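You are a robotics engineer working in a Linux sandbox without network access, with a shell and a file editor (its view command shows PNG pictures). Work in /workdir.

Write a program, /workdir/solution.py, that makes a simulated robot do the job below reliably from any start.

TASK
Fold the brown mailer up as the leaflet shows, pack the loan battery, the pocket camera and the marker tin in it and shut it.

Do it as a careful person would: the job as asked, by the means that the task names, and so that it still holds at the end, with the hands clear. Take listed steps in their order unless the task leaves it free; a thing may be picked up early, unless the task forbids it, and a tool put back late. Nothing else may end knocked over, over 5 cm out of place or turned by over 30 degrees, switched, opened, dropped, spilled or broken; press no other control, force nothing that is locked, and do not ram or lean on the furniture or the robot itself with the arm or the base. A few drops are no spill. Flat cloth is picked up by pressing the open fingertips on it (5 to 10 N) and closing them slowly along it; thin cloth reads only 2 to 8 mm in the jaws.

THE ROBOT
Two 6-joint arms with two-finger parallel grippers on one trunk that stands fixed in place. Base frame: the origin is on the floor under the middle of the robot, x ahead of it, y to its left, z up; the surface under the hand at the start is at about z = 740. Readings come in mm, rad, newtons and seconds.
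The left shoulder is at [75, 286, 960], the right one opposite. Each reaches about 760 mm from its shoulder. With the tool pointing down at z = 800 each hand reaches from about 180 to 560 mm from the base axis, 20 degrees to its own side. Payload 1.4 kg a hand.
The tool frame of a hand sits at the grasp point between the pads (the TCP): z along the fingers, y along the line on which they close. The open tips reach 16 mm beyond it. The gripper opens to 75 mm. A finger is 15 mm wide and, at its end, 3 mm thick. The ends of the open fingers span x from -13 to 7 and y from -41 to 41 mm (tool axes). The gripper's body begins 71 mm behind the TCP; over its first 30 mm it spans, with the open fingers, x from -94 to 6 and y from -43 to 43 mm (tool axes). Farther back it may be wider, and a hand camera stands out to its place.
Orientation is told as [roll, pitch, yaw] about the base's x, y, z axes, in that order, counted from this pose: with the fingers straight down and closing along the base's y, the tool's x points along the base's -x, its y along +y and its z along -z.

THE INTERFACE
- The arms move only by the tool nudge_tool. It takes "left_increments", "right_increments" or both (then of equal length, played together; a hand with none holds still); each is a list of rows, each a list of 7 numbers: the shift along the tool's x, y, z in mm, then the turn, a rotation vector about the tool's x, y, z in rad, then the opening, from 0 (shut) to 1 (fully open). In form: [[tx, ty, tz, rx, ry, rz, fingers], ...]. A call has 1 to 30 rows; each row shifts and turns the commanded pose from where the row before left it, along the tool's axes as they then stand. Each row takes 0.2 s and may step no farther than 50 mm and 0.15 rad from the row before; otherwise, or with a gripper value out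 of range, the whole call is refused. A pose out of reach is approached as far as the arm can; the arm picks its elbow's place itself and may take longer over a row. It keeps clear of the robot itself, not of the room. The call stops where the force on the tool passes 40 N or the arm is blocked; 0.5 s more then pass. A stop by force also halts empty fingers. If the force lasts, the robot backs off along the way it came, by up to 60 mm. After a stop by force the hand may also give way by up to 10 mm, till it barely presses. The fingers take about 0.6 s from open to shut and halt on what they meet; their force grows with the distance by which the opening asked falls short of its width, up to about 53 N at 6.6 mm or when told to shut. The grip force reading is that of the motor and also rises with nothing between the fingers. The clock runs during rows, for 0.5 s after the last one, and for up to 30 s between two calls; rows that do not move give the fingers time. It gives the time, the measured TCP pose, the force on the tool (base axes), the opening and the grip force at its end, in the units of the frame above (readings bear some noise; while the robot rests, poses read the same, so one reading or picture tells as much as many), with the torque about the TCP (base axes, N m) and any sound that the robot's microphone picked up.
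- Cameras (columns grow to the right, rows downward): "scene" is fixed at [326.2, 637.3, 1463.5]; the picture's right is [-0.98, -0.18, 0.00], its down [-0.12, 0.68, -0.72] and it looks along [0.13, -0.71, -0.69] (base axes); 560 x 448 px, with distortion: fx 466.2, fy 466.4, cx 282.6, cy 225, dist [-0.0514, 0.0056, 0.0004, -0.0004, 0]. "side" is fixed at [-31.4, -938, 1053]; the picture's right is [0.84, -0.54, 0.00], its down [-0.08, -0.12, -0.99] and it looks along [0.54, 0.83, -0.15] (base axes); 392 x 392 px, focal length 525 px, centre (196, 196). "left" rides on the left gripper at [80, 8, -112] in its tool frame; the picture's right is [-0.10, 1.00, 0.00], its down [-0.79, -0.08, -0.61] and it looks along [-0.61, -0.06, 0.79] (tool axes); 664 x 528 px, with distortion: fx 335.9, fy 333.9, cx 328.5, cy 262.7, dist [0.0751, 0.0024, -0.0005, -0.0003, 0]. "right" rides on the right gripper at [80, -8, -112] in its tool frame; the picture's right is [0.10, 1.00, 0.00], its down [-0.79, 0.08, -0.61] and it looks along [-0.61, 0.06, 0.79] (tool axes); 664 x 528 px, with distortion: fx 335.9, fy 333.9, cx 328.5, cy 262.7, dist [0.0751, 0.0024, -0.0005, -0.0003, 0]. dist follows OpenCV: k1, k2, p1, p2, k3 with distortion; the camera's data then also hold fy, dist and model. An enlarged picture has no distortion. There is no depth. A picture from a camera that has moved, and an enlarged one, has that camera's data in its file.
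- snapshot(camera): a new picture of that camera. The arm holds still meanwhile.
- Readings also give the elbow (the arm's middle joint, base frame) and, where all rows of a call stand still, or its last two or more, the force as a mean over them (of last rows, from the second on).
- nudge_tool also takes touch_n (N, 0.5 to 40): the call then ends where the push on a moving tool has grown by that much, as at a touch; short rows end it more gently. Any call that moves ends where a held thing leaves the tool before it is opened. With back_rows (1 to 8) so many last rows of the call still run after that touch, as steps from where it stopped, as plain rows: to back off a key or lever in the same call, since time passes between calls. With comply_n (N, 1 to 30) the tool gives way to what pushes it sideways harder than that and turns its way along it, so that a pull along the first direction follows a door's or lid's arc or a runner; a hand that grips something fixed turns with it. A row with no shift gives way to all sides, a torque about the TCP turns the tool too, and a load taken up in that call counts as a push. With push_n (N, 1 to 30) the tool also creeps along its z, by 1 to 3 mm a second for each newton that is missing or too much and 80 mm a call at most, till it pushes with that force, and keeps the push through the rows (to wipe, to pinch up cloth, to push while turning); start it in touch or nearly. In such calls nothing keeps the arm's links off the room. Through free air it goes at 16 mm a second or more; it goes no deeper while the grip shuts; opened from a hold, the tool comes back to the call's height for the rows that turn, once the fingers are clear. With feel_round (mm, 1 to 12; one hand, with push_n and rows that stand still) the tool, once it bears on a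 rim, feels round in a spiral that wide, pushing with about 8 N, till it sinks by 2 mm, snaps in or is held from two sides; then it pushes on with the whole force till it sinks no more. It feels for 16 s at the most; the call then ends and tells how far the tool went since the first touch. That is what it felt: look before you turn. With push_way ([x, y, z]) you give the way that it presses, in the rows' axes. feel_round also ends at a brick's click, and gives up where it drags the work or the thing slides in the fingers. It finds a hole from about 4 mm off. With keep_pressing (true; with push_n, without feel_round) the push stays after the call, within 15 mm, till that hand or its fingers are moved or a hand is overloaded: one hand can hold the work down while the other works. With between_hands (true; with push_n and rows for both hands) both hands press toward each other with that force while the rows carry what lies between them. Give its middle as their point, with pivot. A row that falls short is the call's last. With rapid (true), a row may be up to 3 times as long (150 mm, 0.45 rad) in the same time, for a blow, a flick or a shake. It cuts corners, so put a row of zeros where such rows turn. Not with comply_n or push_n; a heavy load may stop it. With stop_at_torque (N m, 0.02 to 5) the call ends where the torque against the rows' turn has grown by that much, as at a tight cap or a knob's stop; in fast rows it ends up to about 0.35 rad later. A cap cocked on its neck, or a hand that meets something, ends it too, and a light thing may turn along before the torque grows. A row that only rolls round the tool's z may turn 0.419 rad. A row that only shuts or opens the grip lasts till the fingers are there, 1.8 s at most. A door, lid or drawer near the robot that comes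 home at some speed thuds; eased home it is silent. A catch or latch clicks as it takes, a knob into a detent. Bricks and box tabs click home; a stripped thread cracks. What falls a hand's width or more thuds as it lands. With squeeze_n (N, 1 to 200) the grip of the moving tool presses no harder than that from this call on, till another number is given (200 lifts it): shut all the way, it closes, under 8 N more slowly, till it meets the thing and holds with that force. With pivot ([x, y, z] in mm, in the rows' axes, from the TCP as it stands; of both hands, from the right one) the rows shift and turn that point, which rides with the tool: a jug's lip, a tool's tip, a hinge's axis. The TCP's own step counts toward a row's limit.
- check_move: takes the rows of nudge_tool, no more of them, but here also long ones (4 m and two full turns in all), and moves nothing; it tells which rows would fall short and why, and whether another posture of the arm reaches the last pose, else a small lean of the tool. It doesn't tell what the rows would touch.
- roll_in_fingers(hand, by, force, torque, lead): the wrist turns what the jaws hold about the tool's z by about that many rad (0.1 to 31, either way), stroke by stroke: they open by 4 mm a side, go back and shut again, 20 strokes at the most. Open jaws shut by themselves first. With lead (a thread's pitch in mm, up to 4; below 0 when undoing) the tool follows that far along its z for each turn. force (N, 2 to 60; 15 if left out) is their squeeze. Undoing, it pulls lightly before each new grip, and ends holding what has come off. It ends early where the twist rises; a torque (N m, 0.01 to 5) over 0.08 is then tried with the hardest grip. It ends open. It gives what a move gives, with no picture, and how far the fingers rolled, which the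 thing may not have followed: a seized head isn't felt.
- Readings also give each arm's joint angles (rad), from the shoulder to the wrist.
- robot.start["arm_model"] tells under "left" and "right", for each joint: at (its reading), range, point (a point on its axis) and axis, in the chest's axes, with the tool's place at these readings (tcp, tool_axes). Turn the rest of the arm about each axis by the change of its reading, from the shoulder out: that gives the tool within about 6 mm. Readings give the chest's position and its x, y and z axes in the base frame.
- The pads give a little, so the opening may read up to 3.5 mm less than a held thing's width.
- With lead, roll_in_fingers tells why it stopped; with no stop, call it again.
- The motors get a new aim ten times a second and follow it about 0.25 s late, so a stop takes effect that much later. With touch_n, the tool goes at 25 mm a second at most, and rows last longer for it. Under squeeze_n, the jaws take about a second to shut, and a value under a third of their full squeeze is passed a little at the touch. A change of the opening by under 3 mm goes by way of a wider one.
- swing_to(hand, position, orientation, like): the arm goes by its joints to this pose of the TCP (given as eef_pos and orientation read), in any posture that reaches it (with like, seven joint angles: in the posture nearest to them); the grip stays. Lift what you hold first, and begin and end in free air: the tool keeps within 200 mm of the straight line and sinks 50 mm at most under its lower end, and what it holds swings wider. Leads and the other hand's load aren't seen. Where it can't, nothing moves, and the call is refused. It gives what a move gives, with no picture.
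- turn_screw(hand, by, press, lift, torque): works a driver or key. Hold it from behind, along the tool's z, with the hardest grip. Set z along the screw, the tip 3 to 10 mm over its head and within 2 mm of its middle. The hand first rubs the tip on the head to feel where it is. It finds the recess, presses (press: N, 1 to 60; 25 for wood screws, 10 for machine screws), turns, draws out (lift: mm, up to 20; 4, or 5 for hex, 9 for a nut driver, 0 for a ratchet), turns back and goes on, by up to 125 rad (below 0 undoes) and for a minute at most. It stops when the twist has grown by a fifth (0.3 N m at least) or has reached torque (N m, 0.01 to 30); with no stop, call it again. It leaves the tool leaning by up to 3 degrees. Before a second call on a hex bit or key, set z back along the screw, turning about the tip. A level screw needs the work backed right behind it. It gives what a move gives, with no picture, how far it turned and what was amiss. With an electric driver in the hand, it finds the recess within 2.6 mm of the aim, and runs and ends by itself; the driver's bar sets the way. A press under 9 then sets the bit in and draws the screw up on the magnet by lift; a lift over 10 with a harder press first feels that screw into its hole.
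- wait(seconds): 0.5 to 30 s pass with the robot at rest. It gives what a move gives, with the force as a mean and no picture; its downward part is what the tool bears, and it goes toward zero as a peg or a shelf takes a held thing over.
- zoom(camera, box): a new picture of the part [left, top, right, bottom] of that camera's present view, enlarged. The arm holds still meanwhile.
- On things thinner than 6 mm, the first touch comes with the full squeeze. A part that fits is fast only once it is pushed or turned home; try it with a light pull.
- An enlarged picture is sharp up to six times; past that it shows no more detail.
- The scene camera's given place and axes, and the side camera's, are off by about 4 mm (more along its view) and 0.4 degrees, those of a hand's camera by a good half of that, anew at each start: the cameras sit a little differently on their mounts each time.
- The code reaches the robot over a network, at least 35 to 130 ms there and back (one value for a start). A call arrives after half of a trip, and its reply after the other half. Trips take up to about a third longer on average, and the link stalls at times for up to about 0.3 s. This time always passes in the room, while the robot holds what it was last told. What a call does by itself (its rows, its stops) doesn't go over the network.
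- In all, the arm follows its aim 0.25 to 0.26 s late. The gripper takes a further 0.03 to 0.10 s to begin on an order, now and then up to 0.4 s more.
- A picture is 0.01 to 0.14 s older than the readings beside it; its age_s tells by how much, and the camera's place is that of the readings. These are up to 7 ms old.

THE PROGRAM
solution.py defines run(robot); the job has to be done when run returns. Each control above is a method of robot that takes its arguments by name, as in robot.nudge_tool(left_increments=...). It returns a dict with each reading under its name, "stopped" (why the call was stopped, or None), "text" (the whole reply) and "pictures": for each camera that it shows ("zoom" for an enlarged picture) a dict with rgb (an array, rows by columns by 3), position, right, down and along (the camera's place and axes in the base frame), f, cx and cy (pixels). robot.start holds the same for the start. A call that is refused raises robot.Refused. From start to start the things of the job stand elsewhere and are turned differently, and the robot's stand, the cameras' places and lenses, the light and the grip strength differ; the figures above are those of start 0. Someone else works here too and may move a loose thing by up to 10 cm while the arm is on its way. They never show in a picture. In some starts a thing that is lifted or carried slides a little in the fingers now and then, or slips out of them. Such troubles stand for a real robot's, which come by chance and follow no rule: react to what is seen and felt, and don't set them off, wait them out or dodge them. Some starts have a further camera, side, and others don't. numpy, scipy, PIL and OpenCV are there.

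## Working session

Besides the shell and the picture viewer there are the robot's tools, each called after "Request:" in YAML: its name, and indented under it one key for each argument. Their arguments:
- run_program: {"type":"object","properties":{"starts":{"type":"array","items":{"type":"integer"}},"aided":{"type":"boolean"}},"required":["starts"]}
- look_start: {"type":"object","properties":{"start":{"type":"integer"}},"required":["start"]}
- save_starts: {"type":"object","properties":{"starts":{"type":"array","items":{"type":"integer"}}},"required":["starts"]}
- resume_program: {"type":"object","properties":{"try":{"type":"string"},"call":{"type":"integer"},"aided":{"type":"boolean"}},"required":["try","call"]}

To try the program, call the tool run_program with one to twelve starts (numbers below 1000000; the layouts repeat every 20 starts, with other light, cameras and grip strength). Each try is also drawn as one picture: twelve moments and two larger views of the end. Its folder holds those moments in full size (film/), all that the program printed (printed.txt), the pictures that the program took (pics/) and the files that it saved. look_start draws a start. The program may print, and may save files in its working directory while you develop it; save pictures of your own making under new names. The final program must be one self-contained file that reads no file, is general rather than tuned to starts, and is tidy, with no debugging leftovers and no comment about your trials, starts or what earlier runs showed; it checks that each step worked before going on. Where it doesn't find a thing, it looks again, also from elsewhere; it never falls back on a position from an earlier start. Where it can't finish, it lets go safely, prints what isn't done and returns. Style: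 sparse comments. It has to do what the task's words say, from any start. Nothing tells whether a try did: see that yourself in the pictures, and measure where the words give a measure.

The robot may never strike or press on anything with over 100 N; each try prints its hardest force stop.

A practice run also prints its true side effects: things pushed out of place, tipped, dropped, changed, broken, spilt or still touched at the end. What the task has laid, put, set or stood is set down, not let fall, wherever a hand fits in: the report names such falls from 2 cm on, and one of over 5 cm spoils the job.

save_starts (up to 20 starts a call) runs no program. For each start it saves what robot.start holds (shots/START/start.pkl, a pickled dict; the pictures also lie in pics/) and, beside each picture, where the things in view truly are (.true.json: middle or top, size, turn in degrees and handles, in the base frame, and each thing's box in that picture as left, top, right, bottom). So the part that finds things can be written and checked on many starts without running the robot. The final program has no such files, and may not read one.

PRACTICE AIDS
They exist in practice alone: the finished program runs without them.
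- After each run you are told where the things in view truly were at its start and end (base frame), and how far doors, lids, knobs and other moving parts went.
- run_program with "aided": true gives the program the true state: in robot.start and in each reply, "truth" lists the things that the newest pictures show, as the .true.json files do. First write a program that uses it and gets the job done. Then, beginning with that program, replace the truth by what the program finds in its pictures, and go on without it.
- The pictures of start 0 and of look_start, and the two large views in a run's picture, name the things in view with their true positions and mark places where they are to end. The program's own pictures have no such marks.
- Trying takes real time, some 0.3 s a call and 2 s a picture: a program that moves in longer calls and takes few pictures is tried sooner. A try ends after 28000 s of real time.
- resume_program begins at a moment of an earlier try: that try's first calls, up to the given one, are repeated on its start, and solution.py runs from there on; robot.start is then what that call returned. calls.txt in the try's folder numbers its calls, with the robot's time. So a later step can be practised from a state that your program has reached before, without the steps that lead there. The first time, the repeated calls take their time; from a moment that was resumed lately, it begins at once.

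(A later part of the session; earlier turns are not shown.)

```bash
cd /workdir/dev; cat h_items.py
```

```text
# ---------------------------------------------------------------- seeing the three things
# A thing's frame: origin on the table under its middle (the camera's: of its body), x along its length or its lens.

# Its shapes are (kind, length, width, height): as it stands at first, and as it may lie after a fall.

THINGS = {'battery': (('battery', 70, 40, 26), ('battery', 70, 26, 40)),
          'camera': (('camera', 36, 36, 28), ('camera', 36, 28, 36)),
          'tin': (('tin', 46, 46, 24), ('bare tin', 46, 46, 24), ('wheel', 46, 24, 46))}
CIRCLE = np.array([[*way(a), 0] for a in range(0, 360, 15)])


def footprint(shape):
    kind, length, width, _ = shape
    if 'tin' in kind:
        return CIRCLE[::3] * width / 2
    body = [[x * length / 2, y * width / 2, 0] for x in (-1, 0, 1) for y in (-1, 0, 1)]
    return np.array(body + [[36, -11, 0], [36, 11, 0]] * (kind == 'camera'))


def yellowness(rgb):
    red, blue = tints(rgb)
    return np.clip((-blue - 0.4) / 0.4, 0, 1) * (red > -0.1) * (red < 0.36) * (rgb[..., 1] > 35)


def is_red(rgb):
    red, blue = tints(rgb)
    return (red > 0.42) & (abs(blue + 0.07) < 0.2) & (rgb[..., 0] > 60)


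def is_grey(rgb, least=45):
    red, blue = tints(rgb)
    return (red > -0.26) & (red < 0.12) & (abs(blue + 0.02) < 0.13) & (rgb[..., 1] > least)


def is_black(rgb, white):
    return np.clip((0.5 - rgb.max(-1) / white) / 0.12, 0, 1) * (tints(rgb)[0] > -0.28)


def likeness(view, shape, tries, reach):
    """How well the shape fits the picture at each (x, y, yaw), from 0 to 1; its edges may be off by the reach."""
    kind, length, width, height = shape
    turns, at = Rotation.from_euler('z', -tries[:, 2:]).as_matrix(), np.column_stack([tries[:, :2], np.full(len(tries), TABLE)])
    toward = ((view.place[:3, 3] - at)[:, None] * turns[:, :2]).sum(2) / (view.place[2, 3] - TABLE)

    def colours(points):
        return view.colours(view.project(at[:, None] + np.array(points, float) @ turns))

    def on_wheel(radius, angles, offsets):
        angle, y = np.transpose(list(itertools.product(np.radians(angles), offsets)))
        angle = angle + np.arctan(toward[:, :1]) * np.where(radius > 23, 1, 0.5)
        return is_grey(colours(np.stack([radius * np.sin(angle), y + 0 * angle, 23 + radius * np.cos(angle)], 2)), 70)
    if kind == 'wheel':
        inner, outer = (on_wheel(23, range(-30, 31, 10), (-y, y)) for y in (12 - reach, 12.5 + reach))
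        return (inner & ~outer).mean(1) * (1 - on_wheel(24 + reach, (-90, 90), (-6, 0, 6)).mean(1))
    rim, out = (CIRCLE * width / 2, CIRCLE) if 'tin' in kind else edge_samples(np.array(symmetric([(length / 2, -width / 2),
                                                                                                    (length / 2, width / 2)])), 5)
    if kind == 'battery':
        facing = ((view.place[:3, 3] - at[:, None] - rim @ turns) * (out @ turns)).sum(2) > 0
        rim = rim + np.where(facing, 0, height)[..., None] * UP
        inner, outer = (yellowness(colours(rim + k * out)) for k in (-min(reach, 2.5), reach))
        return np.sqrt(np.clip(inner - outer, 0, 1).mean(1))
    inner, outer = (colours(rim + height * UP + k * reach * out) for k in (-1, 1))
    step = np.log(inner / outer)
    edge = np.minimum(1, abs(step.mean(2)) / 0.25 + step.std(2) / 0.05) * is_grey(inner, 50)
    top = colours(np.vstack([CIRCLE[::3] * r for r in (4, 8, 12)]) + height * UP)
    if 'tin' in kind:
        return edge.mean(1) * (np.minimum(1, is_red(top).mean(1) / 0.4) if kind == 'tin' else is_grey(top, 60).mean(1))
    light, axis = np.median(top[..., 1], 1)[:, None], height / 2 + 10
    barrel = np.array([(x, y, axis - abs(y) / 3) for x in (24, 28, 32) for y in (-6, 0, 6)])
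    lens, *others = (is_black(colours(barrel @ rot(k * np.pi / 2 * UP).T), light).mean(1) for k in range(4))
    stray = np.max(np.array(others) * (np.array([toward[:, 1], -toward[:, 0], -toward[:, 1]]) < 0.15), 0)
    beyond = is_black(colours([(54, y, axis) for y in (-6, 0, 6)]), light).mean(1)
    edge *= ((step.mean(2) > 0) | ~is_grey(outer)) * (1 - yellowness(outer))
    return edge.mean(1) * is_grey(top, 85).mean(1) * (0.5 + 0.5 * lens) * (1 - 0.18 * beyond) * (1 - 0.15 * stray)


def fit_thing(view, shape, place):
    """The thing's place near a guess, and how well it fits there."""
    x = vec(*place[:2, 3], yaw_of(place))
    steps = np.stack(np.meshgrid(range(-2, 3), range(-2, 3), [0] if 'tin' in shape[0] else range(-2, 3)), -1).reshape(-1, 3)
    for size, reach in ((3, 4), (1.5, 2.5), (0.8, 1.6)):
        tries = x + steps * size * [1, 1, 0.03]
        scores = likeness(view, shape, tries, reach)
        x = np.average(tries, 0, np.exp((scores - scores.max()) / 0.03))
    return planar(*x), likeness(view, shape, x[None], 2.5)[0]


def find_shape(view, shape, allowed):
    """The best place for a shape among the allowed cells of the grid, and how well it fits."""
    kind, rgb = shape[0], from_above(view, shape[3])
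    if kind == 'battery':
        likely = share_of(yellowness(rgb) > 0.8, 55) > 0.15
    elif kind == 'tin':
        likely = share_of(is_red(rgb), 18) > 0.3
    else:
        likely = (share_of(is_grey(rgb, 70), 20) > 0.7) & ((share_of(rgb.max(2) < 75, 70) > 0.02) | (kind != 'camera'))
        likely &= share_of(yellowness(rgb) > 0.8, 48) < 0.12
    spots = GRID[::2, ::2][likely & allowed][:, :2]
    if not len(spots):
        return np.eye(4), 0.0
    yaws = np.radians([0] if 'tin' in kind else np.arange(0, 360, 15) if kind == 'camera' else np.arange(0, 180, 10))
    scores = np.array([likeness(view, shape, np.column_stack([spots, np.full(len(spots), yaw)]), 4) for yaw in yaws])
    fits = []
    for _ in range(3):
        i, j = np.unravel_index(scores.argmax(), scores.shape)
        fits.append(fit_thing(view, shape, planar(*spots[j], yaws[i])))
        scores[:, np.linalg.norm(spots - spots[j], axis=1) < 12] = 0
    return max(fits, key=lambda fit: fit[1])


def share_of(mask, size):
    return cv2.blur(np.float32(mask), (int(size / GRID_STEP),) * 2)[::2, ::2]


def find_thing(bench, view, name, near=None, least=0.72):
    """The thing's place, how well it fits, and its shape; or None. Off the mat it is only looked for near a given spot."""
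    cells, ground = GRID[::2, ::2], from_above(view)
    allowed = share_of(is_mat(ground) | is_card(ground), 100) > 0.12
    if near is not None:
        allowed |= np.linalg.norm(cells[..., :2] - near[:2], axis=2) < 125
    allowed &= np.linalg.norm(cells - view.place[:3, 3], axis=2) < 2.1 * (view.place[2, 3] - TABLE)
    allowed &= cells[..., 0] > bench.table.edge + 10
    fits = []
    for i, shape in enumerate(THINGS[name] if name in bench.fallen else THINGS[name][:1]):
        place, share = find_shape(view, shape, allowed)
        fits.append((place, share - 0.03 * (i > 0), shape))
        for other in set(bench.things) - {name}:
            allowed &= np.linalg.norm(cells - bench.things[other][:3, 3], axis=2) > 32
    best = max(fits, key=lambda fit: fit[1])
    return best if best[1] > least else None


# ---------------------------------------------------------------- handling the things

PACKING_LEAN = 33
HAND_BULK = np.array([*itertools.product((6, -19, -44, -69, -94), (-43, 0, 43), (-71, -90)),
                      *itertools.product((-75, -14), (-25, 25), (-115, -145, -175, -205, -240)),
                      *itertools.product((68, 106), (-24, 24), (-102, -138)), (15, 0, -120), (42, 0, -120)], float)


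def hand_points(T, width):
    fingers = FINGERS[::5] + np.sign(FINGERS[::5, 1:2]) * [0, width / 2, 0]
    return apply(T, np.vstack([fingers, fingers * [1, -1, 1], HAND_BULK]))


def raised_card(bench):
    frames = stacked(bench.place, bench.angles)[EDGE_PANEL[::2]]
    card = np.einsum('nij,nj->ni', frames[:, :3, :3], EDGE_POINTS[::2]) + frames[:, :3, 3]
    return np.vstack([card[card[:, 2] > TABLE + 12], [[0, 0, 0]]])


def room(bench, s, T, width, ignore=None):
    """What a hand has to spare at a pose and above it, as a share of what it should have: in reach, from robot, mailer and things."""
    reach = min(bench.rig[HAND[s]].solve(shifted(T, z * UP))[1] / 0.3 for z in (0, 60))
    if reach < 0:
        return reach
    P = hand_points(T, width)
    others = [apply(place, footprint(bench.shapes[name]) + z * UP) for name, place in bench.things.items() if name != ignore for z in (12, bench.shapes[name][3])]
    card = cdist(np.vstack([P + z * UP for z in (0, 40, 80)]), raised_card(bench)).min()
    return min(reach, (P[:, 0].min() - 175) / 25, (card - 16) / 16, (cdist(P, np.vstack([*others, [[0, 0, 0]]])).min() - 8) / 12)


def beside(bench, s):
    return bench.tip(s, (235, -10, 140), (10, 30, 0))


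def travel(bench, s, T, grip, clear):
    """Brings a hand to a pose by the simplest of several ways that keeps it off the mailer."""
    rig, hand, card = bench.rig, HAND[s], raised_card(bench)

    def spare(X):
        return min(cdist(hand_points(X, 75), card).min(), 20 + 300 * rig[hand].solve(X)[1])

    def rank(route):
        height, *stops = route
        poses = []
        for A, B in zip([rig[hand].target] + stops, stops):
            up, down = raised(A, height), raised(B, height)
            poses += between(A, up, 25) + [row[0] for row in rig.sweep(hand, down, start=up)] + between(down, B, 25)
        return min(enough, *map(spare, poses))
    enough = min(32, spare(rig[hand].target) - 3, spare(T) - 3)
    height, *stops = max(((clear, T), (clear, beside(bench, s), T), (clear + 70, T), (clear + 70, beside(bench, s), T), (clear + 150, T)), key=rank)
    if height > clear or len(stops) > 1:
        note('detour', height, len(stops))
    for stop in stops:
        bench.bring(s, stop, grip, 0, height)


def grasp_pose(place, turn, lean, tilt=0.0):
    R = place[:3, :3] @ rot([0, 0, np.radians(turn)]) @ rot([np.radians(tilt), 0, 0]) @ leaning(0, lean)
    return pose(R, place[:3, 3] + (15 + 6 * abs(way(lean)[1])) * UP - R @ [0, 0, 9])


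def grasps(bench, name, place, packing):
    """The ways to grasp a thing there, best first, as (room, side, turn, lean)."""
    kind, found = bench.shapes[name][0], []
    turns = range(0, 360, 20 if 'tin' in kind else 90 if kind == 'camera' and not packing else 180)
    for s, hand in HAND.items():
        across = max(0, s * place[1, 3])
        for turn in turns if across < 130 else ():
            aside = abs(wrap(yaw_of(place) + np.radians(turn - heading_to(hand, place[:3, 3]))))
            for lean in (PACKING_LEAN,) if packing else (PACKING_LEAN, 20, 6, 41, 49, -10, -25):
                if aside < 2.1 and distance_to(hand, place[:3, 3]) < 720:
                    spare = room(bench, s, grasp_pose(place, turn, lean), opening_for(bench.shapes[name], turn), name)
                    rank = min(spare, 1) - 0.1 * aside - abs(lean - 28) / 100 - across / 200 - 0.5 * (name == 'camera' and turn % 180 > 0)
                    found.append((rank, spare, s, turn, lean))
    return [grasp[1:] for grasp in sorted(found, reverse=True) if grasp[1] > 0.1]


def width_for(shape, turn):
    return 54 if shape[0] == 'camera' and turn % 180 else shape[2]


def opening_for(shape, turn):
    return min(75, width_for(shape, turn) + 24)


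def gripped(shape, place, turn):
    """The spot of a thing that comes between the fingers."""
    return place @ pose(p=[9 * (width_for(shape, turn) == 54), 0, 0])


def go_round(bench, s, grip=None):
    """Takes a hand to the side of the mailer, if its lid is up."""
    if bench.angles['back'] > 45 and gap(bench.rig[HAND[s]].target, parked(HAND[s]))[0] > 20:
        travel(bench, s, beside(bench, s), grip, 110)


def look_at(bench, spot, distance):
    """A picture of a spot by the hand that is nearer to it; None if it cannot get there."""
    s = 1 if spot[1] < bench.place[1, 3] else -1
    for farther, lean, twist in [(d, lean, twist) for d in (0, 50, 110) for twist in (0, -45, 45) for lean in (-15, 5, 25)]:
        T = viewpoint(bench.rig, HAND[s], vec(*spot[:2], TABLE), distance + farther, lean, twist)
        if T is not None and room(bench, s, T, 75) > 0.4:
            if bench.reached(s)[0] < 150:
                go_round(bench, s)
            travel(bench, s, T, 1.0, 100)
            return bench.rig.look(HAND[s])
    return None


def locate(bench, name):
    """Finds a thing with a hand camera: where it was, else where the scene camera shows it, else all over the mat."""
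    table, last = bench.table, bench.things.pop(name)[:3, 3] if name in bench.things else None

    def spots():
        if last is not None:
            yield last, 220
            yield last, 330
        found = find_thing(bench, bench.rig.look('scene', vec(table.edge + 220, table.middle, TABLE), 380), name, last)
        if found is not None:
            yield found[0][:3, 3], 220
        for y in (table.right + 70, table.left - 70, table.middle):
            for x in (90, 260, 420):
                yield vec(table.edge + x, y), 330
    for least in (0.72, 0.55):
        for spot, distance in spots():
            for again in range(3):
                view = look_at(bench, spot, distance)
                found = None if view is None else find_thing(bench, view, name, last, least)
                if found is None:
                    break
                off = np.linalg.norm(found[0][:2, 3] - spot[:2])
                if off < 10 or found[1] > 0.84 and (off < 45 or again):
                    bench.things[name], _, bench.shapes[name] = found
                    return
                spot, distance = found[0][:3, 3], 220 + 50 * (off < 45)
        bench.fallen.add(name)
    raise Unfinished('the ' + name + ' was not found')


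def take(bench, name, s, turn, lean):
    """Grasps and lifts a thing, if it is still where it was seen."""
    rig, hand, place = bench.rig, HAND[s], bench.things[name]
    T = grasp_pose(gripped(bench.shapes[name], place, turn), turn, lean)
    travel(bench, s, shifted(T, 45 * UP), opening_for(bench.shapes[name], turn) / 75, 80)
    now, share = fit_thing(rig.look(hand), bench.shapes[name], place)
    note('hover', name, round(share, 2), difference(inv(place) @ now)[[0, 1, 5]] * [1, 1, 57])
    if share < 0.45 or gap(now, place)[0] > 9:
        raise Mishap('it has moved')
    bench.go(s, T, step=10)
    rig.grasp(hand, 30)
    bench.go(s, shifted(T, 14 * UP), step=7)
    check_hold(bench, name, s, turn)


def check_hold(bench, name, s, turn):
    note('width', name, bench.rig.width(HAND[s]))
    if abs(bench.rig.width(HAND[s]) + 1.5 - width_for(bench.shapes[name], turn)) > 5:
        raise Mishap('it is not in the fingers')


def put(bench, name, s, turn, T, spare, above):
    travel(bench, s, shifted(T, above * UP), None, 72)
    check_hold(bench, name, s, turn)
    bench.go(s, shifted(T, 10 * UP), shifted(T, -2 * UP), step=7)
    note('put', name, bench.rig[HAND[s]].pose[:3, 3] - T[:3, 3])
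    if gap(T, bench.rig[HAND[s]].pose)[0] > 14:
        bench.go(s, shifted(T, above * UP))
        raise Mishap('something is in the way')
    bench.go(s, min(1.0, (width_for(bench.shapes[name], turn) + 2 * spare) / 75))
    bench.go(s, shifted(T, (above + 15) * UP), step=12)


def carry(bench, name, grasp, place, into_box=False, tilt=0.0):
    """Takes a thing to a place; where that fails with the thing in the hand, it is put back."""
    s, turn, lean = grasp
    bench.rig.dropped = None
    try:
        take(bench, name, s, turn, lean)
        if into_box:
            go_round(bench, s)
        put(bench, name, s, turn, grasp_pose(gripped(bench.shapes[name], place, turn), turn, lean, tilt), *((2.2, 62) if into_box else (7, 35)))
    except Mishap:
        if bench.rig[HAND[s]].grip == 0 and bench.rig.width(HAND[s]) > 15:
            T = grasp_pose(gripped(bench.shapes[name], bench.things[name], turn), turn, lean)
            if gap(T, bench.rig[HAND[s]].target)[0] > 30:
                if into_box:
                    go_round(bench, s)
                travel(bench, s, shifted(T, 35 * UP), None, 72)
            bench.go(s, T, 1.0, step=8)
        if bench.rig.dropped is not None:
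            bench.things[name] = planar(*bench.rig.dropped[:2, 3], 0)
            bench.fallen.add(name)
        raise
    bench.things[name] = place


# ---------------------------------------------------------------- making room

class Table:
    """The mat, and how far each spot of it is from anything else."""

    def __init__(self, views, blank):
        mat = np.any([is_mat(from_above(view)) for view in views], 0) | (blank_mask(blank, GRID.shape[:2], GRID[0, 0, :2], GRID_STEP) > 0)
        _, labels, stats, _ = cv2.connectedComponentsWithStats(cv2.morphologyEx(np.uint8(mat), cv2.MORPH_OPEN, np.ones((7, 7), np.uint8)))
        mat = labels == 1 + stats[1:, 4].argmax()
        x, y = GRID[..., 0], GRID[..., 1]
        bare = mat & (cv2.dilate(blank_mask(blank, mat.shape, GRID[0, 0, :2], GRID_STEP), np.ones((11, 11), np.uint8)) == 0)
        self.edge = x[bare.sum(1) > 25, 0].min() - 12
        self.right, self.left = y[0, bare.sum(0) > 25][[0, -1]]
        self.middle = (self.right + self.left) / 2
        near = (x > self.edge) & (x < self.edge + 395) & (y > self.right - 12) & (y < self.left + 45)
        self.clearance = cv2.distanceTransform(np.uint8((near | mat) & (x > self.edge)), cv2.DIST_L2, 3) * GRID_STEP

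    def spare(self, points):
        rows, columns = np.moveaxis(np.int32((points[..., :2] - GRID[0, 0, :2]) / GRID_STEP), -1, 0)
        return self.clearance[np.clip(rows, 0, len(GRID) - 1), np.clip(columns, 0, GRID.shape[1] - 1)]


# Where the blank lies and the hands pass low, as (u, u, v, v) in the mailer frame, with +u on the leading side.
BLANK_ZONES = ((-204, 204, -52, 52), (-141, 141, -103, 103), (-132, 132, 103, 200), (-84, 84, 200, 249))
BACK_ZONES = BLANK_ZONES + ((-266, 238, -60, 60), (100, 305, 122, 238), (130, 215, 60, 122))
SIDE_ZONES = ((-266, 376, -76, 26), (-266, 238, -76, 60), (-238, 232, -76, 100), (-212, 212, -103, 152), (215, 320, -190, -130),
              (-95, 95, -130, -103))


def outside(points, zones):
    """How far points lie outside all zones, each given as (mailer place, leading side, rectangles)."""
    least = np.full(points.shape[:-1], np.inf)
    for place, s, boxes in zones:
        u, v, _ = np.moveaxis(apply(inv(place), points), -1, 0)
        for u0, u1, v0, v1 in boxes:
            du, dv = np.maximum(u0 - s * u, s * u - u1), np.maximum(v0 - v, v - v1)
            least = np.minimum(least, np.minimum(np.maximum(du, dv), 0) + np.hypot(np.maximum(du, 0), np.maximum(dv, 0)))
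    return least


def find_spot(bench, name, grasp, zones, wishes):
    """Where a hand can set a thing down outside the zones, best also outside the wished ones, and pick it up for packing."""
    s, turn, lean = grasp
    hand, spots = HAND[s], GRID[::4, ::4].reshape(-1, 3)
    spots = spots[(bench.table.spare(spots) > 30) & (abs(distance_to(hand, spots.T) - 420) < 240) & (s * spots[:, 1] < 60)]
    spots = spots[outside(spots, zones) > 20]
    others = [place[:3, 3] for other, place in bench.things.items() if other != name]
    apart = cdist(spots, others + [np.zeros(3)]).min(1)
    options = []
    for aside in (0, -30, 30, -60, 60):
        yaws = np.radians(heading_to(hand, spots.T) + aside - turn)
        points = spots[:, None] + np.einsum('nij,kj->nki', Rotation.from_euler('z', yaws[:, None]).as_matrix(), footprint(bench.shapes[name]))
        far = np.clip((spots[:, 0] - bench.table.edge - 330) / 3, 0, 15)
        spare = np.minimum(outside(points, zones), bench.table.spare(points) - 6 - far[:, None]).min(1)
        rank = np.minimum(spare, 15) + np.clip(outside(points, wishes).min(1), -10, 15) - abs(aside) / 30
        rank -= np.linalg.norm(spots - bench.things[name][:3, 3], axis=1) / 150
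        rank -= np.clip(100 - apart, 0, None) / 2
        free = (spare > 2) & (apart > 78)
        options += [(r, *spot[:2], yaw) for r, spot, yaw in zip(rank[free], spots[free], yaws[free])]
    for _, *where in sorted(options, reverse=True)[:900]:
        place = planar(*where)
        if room(bench, s, grasp_pose(gripped(bench.shapes[name], place, turn), turn, lean), width_for(bench.shapes[name], turn) + 14, name) > 0.3:
            if grasps(bench, name, place, True):
                return place
    return None


def move_aside(bench, name, zones, wishes=()):
    for _, *grasp in grasps(bench, name, bench.things[name], False)[:7]:
        place = find_spot(bench, name, grasp, zones, wishes)
        if place is not None:
            return carry(bench, name, grasp, place)
    draw_nearer(bench, name)


def draw_nearer(bench, name):
    """Hooks the shut fingers behind a thing that cannot be grasped where it is, and slides it to a better place."""
    place, shape, options = bench.things[name], bench.shapes[name], []
    others = [other[:3, 3] for key, other in bench.things.items() if key != name] + [np.zeros(3)]
    for (s, hand), lean, aside in itertools.product(HAND.items(), (15, 30, 45), range(-90, 91, 30)):
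        heading = heading_to(hand, place[:3, 3])
        R, along = leaning(heading, lean), -vec(*way(heading + aside), 0)
        behind = -(footprint(shape) @ place[:3, :3].T @ along).min() + 20
        T = pose(R, place[:3, 3] + 12 * UP - behind * along - R @ PAD)
        track = place[:3, 3] + np.outer((25, 50, 75), along)
        spare = min(*(room(bench, s, shifted(T, d * along), 0, name) for d in (0, 90)), (bench.table.spare(track[-1]) - 20) / 20,
                    (cdist(track, others).min() - 62) / 15, (cdist(track, raised_card(bench)).min() - 50) / 20)
        if spare > 0 and s * place[1, 3] < 130:
            good = bool(grasps(bench, name, shifted(place, 75 * along), False))
            options.append((good + min(spare, 1) - abs(aside) / 120, len(options), s, T, along))
    if not options:
        raise Mishap('there is no way to move it aside')
    *_, s, T, along = max(options)
    note('draw nearer', name, s, along)
    travel(bench, s, shifted(T, 40 * UP), 0.0, 80)
    bench.go(s, T, (shifted(T, 20 * along), 1.5 * along), shifted(T, 90 * along), step=8)
    bench.go(s, (shifted(T, 76 * along), FREE), shifted(T, 76 * along + 60 * UP))
    bench.things[name] = shifted(place, 70 * along)


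def clear_zones(bench, zones, wishes=()):
    """Moves the things out of the zones."""
    def in_the_way(name):
        return outside(apply(bench.things[name], footprint(bench.shapes[name])), zones).min() < 1
    if not any(in_the_way(name) for name in THINGS):
        return
    if bench.holds:
        bench.let_go()
    bench.park()
    for name in list(THINGS) * 4:
        if in_the_way(name):
            try:
                locate(bench, name)
                if in_the_way(name):
                    move_aside(bench, name, zones, wishes)
                    locate(bench, name)
            except Mishap as mishap:
                print('While trying to move the ' + name + ':', mishap)
                bench.let_go()
            for s in HAND:
                go_round(bench, s)
            bench.park()
    if any(in_the_way(name) for name in THINGS):
        raise Unfinished('could not make room for folding')
```

```bash
cd /workdir/dev; cat j_shut.py k_job.py
```

```text
# ---------------------------------------------------------------- shutting

def fold_tuck(bench, s):
    """Pinches the tuck flap by its corner and turns it forward; a lid that has sunk is drawn up by it."""
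    def at(angle, share=1.0):
        F = bench.place @ panel_frames({**bench.angles, 'lid': lid + share * (min(lid, 0) - 0.12 * (angle - tuck) - lid), 'tuck': angle})['tuck']
        R = F[:3, :3] @ tool_axes([-s * 0.94, -0.34, 0], [0, -1, 0])
        return pose(R, apply(F, [s * 62, 220, CARD / 2]) - R @ TIP)
    lid, tuck = bench.angles['lid'], bench.angles['tuck']
    (clamp if lid < 20 else weigh_down)(bench, -s)
    bench.bring(s, at(tuck, 0) @ pose(p=[0, 0, -45]), 0.7, 0)
    bench.go(s, at(tuck, 0), step=15)
    bench.pinch(s)
    bench.go(s, *[at(tuck, share) for share in np.linspace(0, 1, 2 + int(abs(lid) / 8))])
    bench.go(s, *[at(a) for a in np.linspace(tuck, 90, 10)])
    show(bench, 'tuck over')
    bench.rig.wait(8)
    bench.go(s, *[at(a) for a in range(90, 49, -10)])
    bench.go(s, 0.2, at(50) @ pose(p=[0, 0, -60]))
    bench.angles.update(lid=0.2 * lid, tuck=50)


def start_wing(bench, s):
    clamp(bench, -s)
    bend_wing(bench, s, 70)


def fold_wing(bench, s):
    """The leading finger takes the wing round, the other passes behind the lid, and the jaws press the fold."""
    rig, hand, name = bench.rig, HAND[s], 'wing' + MARK[s]
    bench.ensure('start a wing', lambda a: a[name] > 22, lambda: start_wing(bench, s), {name: (-20, 70)})
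    clamp(bench, -s)
    lid = panel_frames(bench.angles)['lid']

    def at(angle, radius, off, force=0.0, open_to=None):
        out, up = way(angle)
        point = apply(lid, [87.4 + radius * out + off * up, 143, radius * up - off * out])
        width = 0 if open_to is None else radius * up - off * out + open_to
        return (bench.tip(s, point, (90, 66, 0), (-2, width / 2 + 1.2, 15.6)), width / 75,
                bench.push(s, *(force * lid[:3, :3] @ [-up, 0, out])))
    bench.bring(s, shifted(at(0, 65, 6)[0], bench.push(s, 0, -15, 0)), 0.0, 0, 90)
    bench.go(s, at(0, 60, 8), at(5, 33, 6), step=15)
    bench.go(s, *[at(a, 30, 2, 0.9) for a in (25, 40, 55)], step=7)
    bench.go(s, *[at(a, 29, 2, 1.3, 14) for a in (70, 85, 100, 115, 130)], step=6)
    shut = bench.tip(s, apply(lid, [62, 143, 4]), (90, 66, 0), (-2, 0, 15.6))
    rig.play({hand: rig.line(hand, at(140, 30, 2, 1.0, 9), (shut, 0.1, FREE), step=4) + [(shut, 0.0, FREE)] * 5}, squeeze_n=12)
    show(bench, 'wing shut %.1f' % rig.width(hand))
    doubled = rig.width(hand) > 2.5
    bench.go(s, at(130, 30, 2, 0, 10), at(105, 36, 3, 0, 10), at(80, 40, 6, 0, 10), step=8)
    bench.shift(s, 45, 0, 15)
    bench.angles[name] = 94 if doubled else 20


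def weigh_down(bench, s):
    """Holds the box by the front end of a side wall, out of the lid's way."""
    if bench.holds.get(s) != 'corner':
        bench.bring(s, bench.tip(s, (91, -41, 55), (88, 57, -90), (0, -2.4, 15.6)), 0.0, 20, 100)
        bench.go(s, -8 * UP)
        note('corner', bench.reached(s, (0, -2.4, 15.6)))
        bench.holds[s] = 'corner'


def fork(bench, s, angles, panel, along, width, lean):
    """The open fingers stand astride the lid's front edge: one tip bears on the tuck flap or the lid, so far from that edge."""
    side = 1 if panel == 'tuck' else -1
    point = apply(panel_frames({**bench.angles, **angles})[panel], [15 * -s, 202.2 + side * along, 0]) + side * width / 2 * vec(0, *way(lean))
    R = bench.place[:3, :3] @ rot([np.radians(lean), 0, 0]) @ leaning(90 + s * 90, 44)
    return pose(R, apply(bench.place, point) - R @ [6, 0, 15.6]), width / 75


def steering(bench, s, back, lid, tuck, along=28, width=31, on_tuck=2.5, on_lid=1.4):
    angles = {'back': back, 'lid': lid, 'tuck': tuck}
    frames = panel_frames(angles)
    return (*fork(bench, s, angles, 'tuck', along, width, max(0, back + lid + tuck / 2 - 180)),
            bench.place[:3, :3] @ (on_tuck * frames['tuck'][:3, 2] + on_lid * frames['lid'][:3, 2]))


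def tuck_in(bench, s, most=112):
    """One finger lowers the lid while the other keeps the tuck flap inside the front wall. Bent much farther, it would not hold."""
    back, lid, tuck = (bench.angles[name] for name in ('back', 'lid', 'tuck'))
    weigh_down(bench, -s)
    bench.bring(s, steering(bench, s, back, lid, tuck - 12, 36, 50)[0], 50 / 75, 20, 225)
    bench.go(s, *[steering(bench, s, np.interp(t, (0, 0.3), (back, 91)), lid + (33 - lid) * t, tuck + (most - 6 - tuck) * t, 36 - 8 * t,
                           np.interp(t, (0.6, 1), (50, 31)), np.interp(t, (0, 0.6, 1), (0.3, 1.7, 2.4)), 1.2 * (t == 1))
                  for t in np.linspace(0, 1, 9)], step=14)
    lid, trim = 36, np.zeros(3)
    for _ in range(24):
        T, *rest = steering(bench, s, 91, lid, most)
        bench.go(s, (shifted(T, trim), *rest), step=4)
        miss = (T - bench.rig[HAND[s]].pose)[:3, 3] * [1, 0, 1]
        show(bench, 'steered %d %s %s' % (lid, miss, trim))
        trim = np.clip(trim + 0.7 * miss, -22, 22)
        if lid != 54 or np.linalg.norm(miss) < 2.5:
            lid += 6
        if lid > 72:
            break
    else:
        raise Mishap('the lid does not follow the fingers')

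    def on_lid(lid, force, width=50, lean=10):
        return *fork(bench, s, {'back': 91, 'lid': lid}, 'lid', 28, width, lean), -force * UP
    bench.go(s, on_lid(74, 2, 35, 24), on_lid(76, 2), step=4)
    bench.angles.update(back=91, lid=76, tuck=97)
    show(bench, 'entered, opened')
    lift_off(bench, -s)
    bench.go(s, *[on_lid(a, f) for a, f in ((82, 3), (87, 4), (90, 6), (91, 9))], step=3)
    hold_shut(bench, s)


def lift_off(bench, s):
    if bench.holds.get(s) == 'corner':
        bench.shift(s, 12, 0, 12, step=8)
        bench.shift(s, 40, 0, 30)


def lid_gap(bench):
    """Looks along the box from both sides: how far the lid's front corner stands above the far wall, in mm."""
    gaps = []
    for s in HAND:
        bench.watch(s, (80, 51))
        view = bench.rig.look(HAND[s])
        column = [(-87 * s, v, z) for v in (-44, -40) for z in range(52, 76)]
        gaps.append(is_card(view.colours(view.project(apply(bench.place, column)[None]))).sum() / 2 - 4.5)
    note('gaps', gaps)
    return min(gaps)


def hold_shut(bench, s):
    """Keeps the lid down till its crease has taken a set, and gives it time to show whether it stays."""
    bench.angles.update(back=91, lid=90, tuck=90)
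    show(bench, 'pressed')
    bench.rig.wait(30)
    bench.shift(s, 0, 0, 45, step=5)
    show(bench, 'released')
    bench.rig.wait(10)
    if lid_gap(bench) > 6:
        bench.angles.update(lid=55, tuck=48)


def press_lid(bench, s):
    def at(lid, force=0.0):
        return bench.behind(s, 'lid', {**bench.angles, 'back': 91, 'lid': lid}, (10, 186), (60, 35, 0), force)
    bench.bring(s, at(min(bench.angles['lid'], 84) - 6)[0], 0.0, 15, 130)
    bench.go(s, *[at(a, f) for a, f in ((82, 2), (87, 3), (90, 6), (91, 9))], step=3)
    hold_shut(bench, s)


def fold_wings(bench, s):
    for side in (s, -s):
        name = 'wing' + MARK[side]
        bench.ensure(f'fold the {HAND[side]} wing', lambda a: a[name] > 88, lambda: fold_wing(bench, side), {name: (0, 125)})
        if side == s:
            unclamp(bench, -s)
            bench.inspect()


def shut_lid(bench, s):
    for _ in range(4):
        bench.ensure('fold the tuck flap', lambda a: a['tuck'] > 35 and not 22 < a['lid'] < 68, lambda: fold_tuck(bench, s),
                     {'lid': (-15, 60), 'tuck': (0, 80)})
        if bench.holds.get(-s) != 'corner':
            unclamp(bench, -s)
            bench.inspect()
        bench.ensure('tuck the flap in', lambda a: a['lid'] > 68, lambda: tuck_in(bench, s), {'lid': (0, 95), 'tuck': (0, 110)}, 1, False)
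        if bench.angles['lid'] > 68:
            return bench.ensure('press the lid shut', lambda a: lid_gap(bench) < 3.5, lambda: press_lid(bench, s), {'lid': (50, 95)})
    raise Unfinished('could not tuck the flap in')


# ---------------------------------------------------------------- the job

SLOTS = {'battery': (-50.5, 3), 'camera': (52.5, 4), 'tin': (2, 8)}


def slide_to(bench, goal, zones):
    """Clears the way and drags the mailer to the goal; it turns where it has room to."""
    for attempt in range(8):
        distance, angle = gap(bench.place, goal)
        if distance < 10 + attempt and angle < 0.05 + 0.008 * attempt:
            return
        stop = goal
        if angle > 0.7:
            middle = apply(goal, BLANK_MIDDLE)
            stop = shifted(goal, [min(0, bench.table.edge + 165 - middle[0]), 0, 0])
        swept = [(on_the_way(bench.place, stop, t), 1, BLANK_ZONES) for t in np.linspace(0, 1, 13)]
        clear_zones(bench, swept, zones)
        try:
            drag(bench, stop, bench.table.edge)
        except Mishap as mishap:
            print('While trying to slide the mailer:', mishap)
            bench.let_go()
        bench.inspect()
    if gap(bench.place, goal)[0] > 25 or gap(bench.place, goal)[1] > 0.15:
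        raise Unfinished('could not slide the mailer into place')


def realign(bench):
    """Brings the mailer back to where it is worked on: by a finished wall, or under the fingertips."""
    rig, angles = bench.rig, bench.angles
    u, v, *_, yaw = difference(inv(bench.home) @ bench.place)
    walls = [s for s in HAND if 'outer' + MARK[s] in bench.locked]
    if abs(u) < 30 and abs(v) < 20 and abs(yaw) < 0.14 or 12 < angles['back'] < 55:
        return
    if not walls and max(angles['outer+'], angles['outer-']) > 12:
        return
    note('realign', round(u), round(v), round(yaw * 57))
    bench.let_go()
    if angles['back'] < 55:
        return slide_to(bench, bench.home, [])
    if walls:
        sides, press = [min(walls, key=lambda s: distance_to(HAND[s], apply(bench.place, [150 * s, 0, 0])))], 0
        bench.watch(-sides[0])
        clamp(bench, sides[0], press=0)
    else:
        sides, press = list(HAND), 5
        for s in sides:
            hold_flap(bench, s, press)
    shares, paths = np.linspace(0, 1.05, int((np.hypot(u, v) + 140 * abs(yaw)) / 9) + 3), {}
    for hand in map(HAND.get, sides):
        poses = [blend(bench.place, bench.home, t) @ inv(bench.place) @ rig[hand].target for t in shares]
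        push = max(0.8, 0.65 * press) * unit(poses[-1][:3, 3] - poses[0][:3, 3]) - press * UP
        paths[hand] = [(T, 0.0, push) for T in poses] + [(poses[-1], 0.0, -press * UP)]
    rig.play(paths)
    bench.place = bench.home
    bench.let_go()
    bench.inspect()


def packed(bench, name):
    u, v, _ = np.abs(apply(inv(bench.place) @ bench.things[name], footprint(bench.shapes[name]))).max(0)
    return u < 95 and v < 57


def shows(bench, name):
    """Whether the newest pictures show something other than card where the thing's top should be."""
    points = apply(bench.things[name], 0.6 * footprint(bench.shapes[name]) + bench.shapes[name][3] * UP)
    frames = stacked(bench.place, bench.angles)
    card = np.concatenate([is_card(view.colours(view.project(points[None])))[0, first_hits(frames, view.place[:3, 3], points) > 1]
                           for view in bench.views])
    note('shows', name, len(card), card.sum())
    return card.sum() <= 0.6 * len(card)


def slot_for(bench, name):
    """A thing's own place along the box or, if another one has fallen there, the freest."""
    taken = [apply(inv(bench.place) @ bench.things[other], footprint(bench.shapes[other]))[:, 0]
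             for other in THINGS if other != name and packed(bench, other)]
    return max((SLOTS[name][0], 0, 50.5, -50.5, 25, -25), key=lambda u: min([25] + [max(x.min() - u, u - x.max()) for x in taken]))


def pack(bench, name):
    """Sets a thing down in its slot, with the hand leaning away from the lid and from the nearer side wall."""
    locate(bench, name)
    if packed(bench, name):
        return
    for _ in range(3):
        if not grasps(bench, name, bench.things[name], True):
            move_aside(bench, name, [(bench.place, 1, ((-170, 170, -90, 110),))])
            locate(bench, name)
    if not grasps(bench, name, bench.things[name], True):
        raise Mishap('it cannot be grasped')
    _, s, turn, lean = grasps(bench, name, bench.things[name], True)[0]
    u, v = slot_for(bench, name), SLOTS[name][1] - 9 * way(turn)[0] * (name == 'camera')
    carry(bench, name, (s, turn, lean), bench.place @ planar(u, v, np.radians(90 - turn), CARD), True, -4 * np.sign(u) * (abs(u) > 30))
    bench.shift(s, 15, -25, 25)


def pack_all(bench):
    bench.inspect()
    for name in THINGS:
        for _ in range(5):
            try:
                pack(bench, name)
                failed = False
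            except Mishap as mishap:
                print('While trying to pack the ' + name + ':', mishap)
                failed = True
                bench.let_go()
                for s in HAND:
                    go_round(bench, s)
            bench.inspect()
            if not failed and packed(bench, name) and shows(bench, name):
                break
            bench.fallen.add(name)
        else:
            raise Unfinished('could not pack the ' + name)


def set_up(bench):
    """Finds the mat and the things; returns the side that leads in folding, and where to fold the back and the rest."""
    rig = bench.rig
    views = [rig.look('scene')]
    for hand in HANDS:
        views += [view for x in (380, 600) for *_, view in take_views(rig, hand, vec(x, 240 * SIDE[hand], TABLE), ((340, 0, 0),))]
    table = bench.table = Table(views, bench.place)
    for name in THINGS:
        fits = [(fit, view) for view in views[1:] for fit in [find_thing(bench, view, name)] if fit is not None]
        if fits:
            bench.things[name], _, bench.shapes[name] = max(fits, key=lambda x: x[0][1] - gap(x[0][0], x[1].place)[0] / 1500)[0]
    for name in THINGS:
        if name not in bench.things:
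            locate(bench, name)
    y = np.clip(table.middle / 4, -15, 25)
    first, second = (planar(x, y, -np.pi / 2) for x in (np.clip(405, table.edge + 92, table.edge + 150), max(405, table.edge + 72)))
    return 1 if table.middle < -30 else -1, first, second


def prepare(bench, s, first, second):
    note('table', bench.table.edge, bench.table.right, bench.table.left, s, first[:2, 3])
    slide_to(bench, first, [(first, s, BACK_ZONES), (second, s, SIDE_ZONES)])
    clear_zones(bench, [(bench.place, s, BACK_ZONES)], [(second, s, SIDE_ZONES)])
    clear_zones(bench, [(bench.place, s, BACK_ZONES), (bench.place, s, SIDE_ZONES)][:1 + (gap(first, second)[0] < 15)])
    bench.place = resurvey(bench.rig, bench.place)
    bench.home = first
    anchor(bench)
    bench.inspect()


def make_room(bench, s, second):
    bench.home = second
    clear_zones(bench, [(second if gap(bench.place, second)[0] > 20 else bench.place, s, SIDE_ZONES)])


def persist(bench, what, step):
    for _ in range(3):
        try:
            return step()
        except Mishap as mishap:
            print('While trying to ' + what + ':', mishap)
            bench.let_go()
            bench.inspect()
    raise Unfinished('could not ' + what)


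def run(robot):
    steps = {'lay the blank out': lambda: prepare(bench, s, first, second),
             'raise the back wall': lambda: fold_back(bench, s),
             'make room at the sides': lambda: make_room(bench, s, second),
             'raise the front wall and fold the ears in': lambda: fold_front_and_ears(bench, s),
             'fold and lock the side walls': lambda: fold_sides(bench, s),
             'pack the battery, the camera and the tin': lambda: pack_all(bench),
             'fold the wings': lambda: fold_wings(bench, s),
             'shut the lid': lambda: shut_lid(bench, -s)}
    bench = Bench(Rig(robot), np.eye(4))
    try:
        bench.place = survey(bench.rig)
        anchor(bench)
        s, first, second = set_up(bench)
        for what in list(steps):
            note('STAGE', what, stash(bench, s, first, second))
            persist(bench, what, steps[what])
            del steps[what]
        print('The mailer is folded, packed and shut.')
    except (Unfinished, Mishap, robot.Refused) as problem:
        print(f'Stopped: {problem}. Not done: ' + '; '.join(steps) + '.')
    try:
        bench.let_go()
        bench.park()
    except (Mishap, robot.Refused) as problem:
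        print('Could not park the hands:', problem)
```

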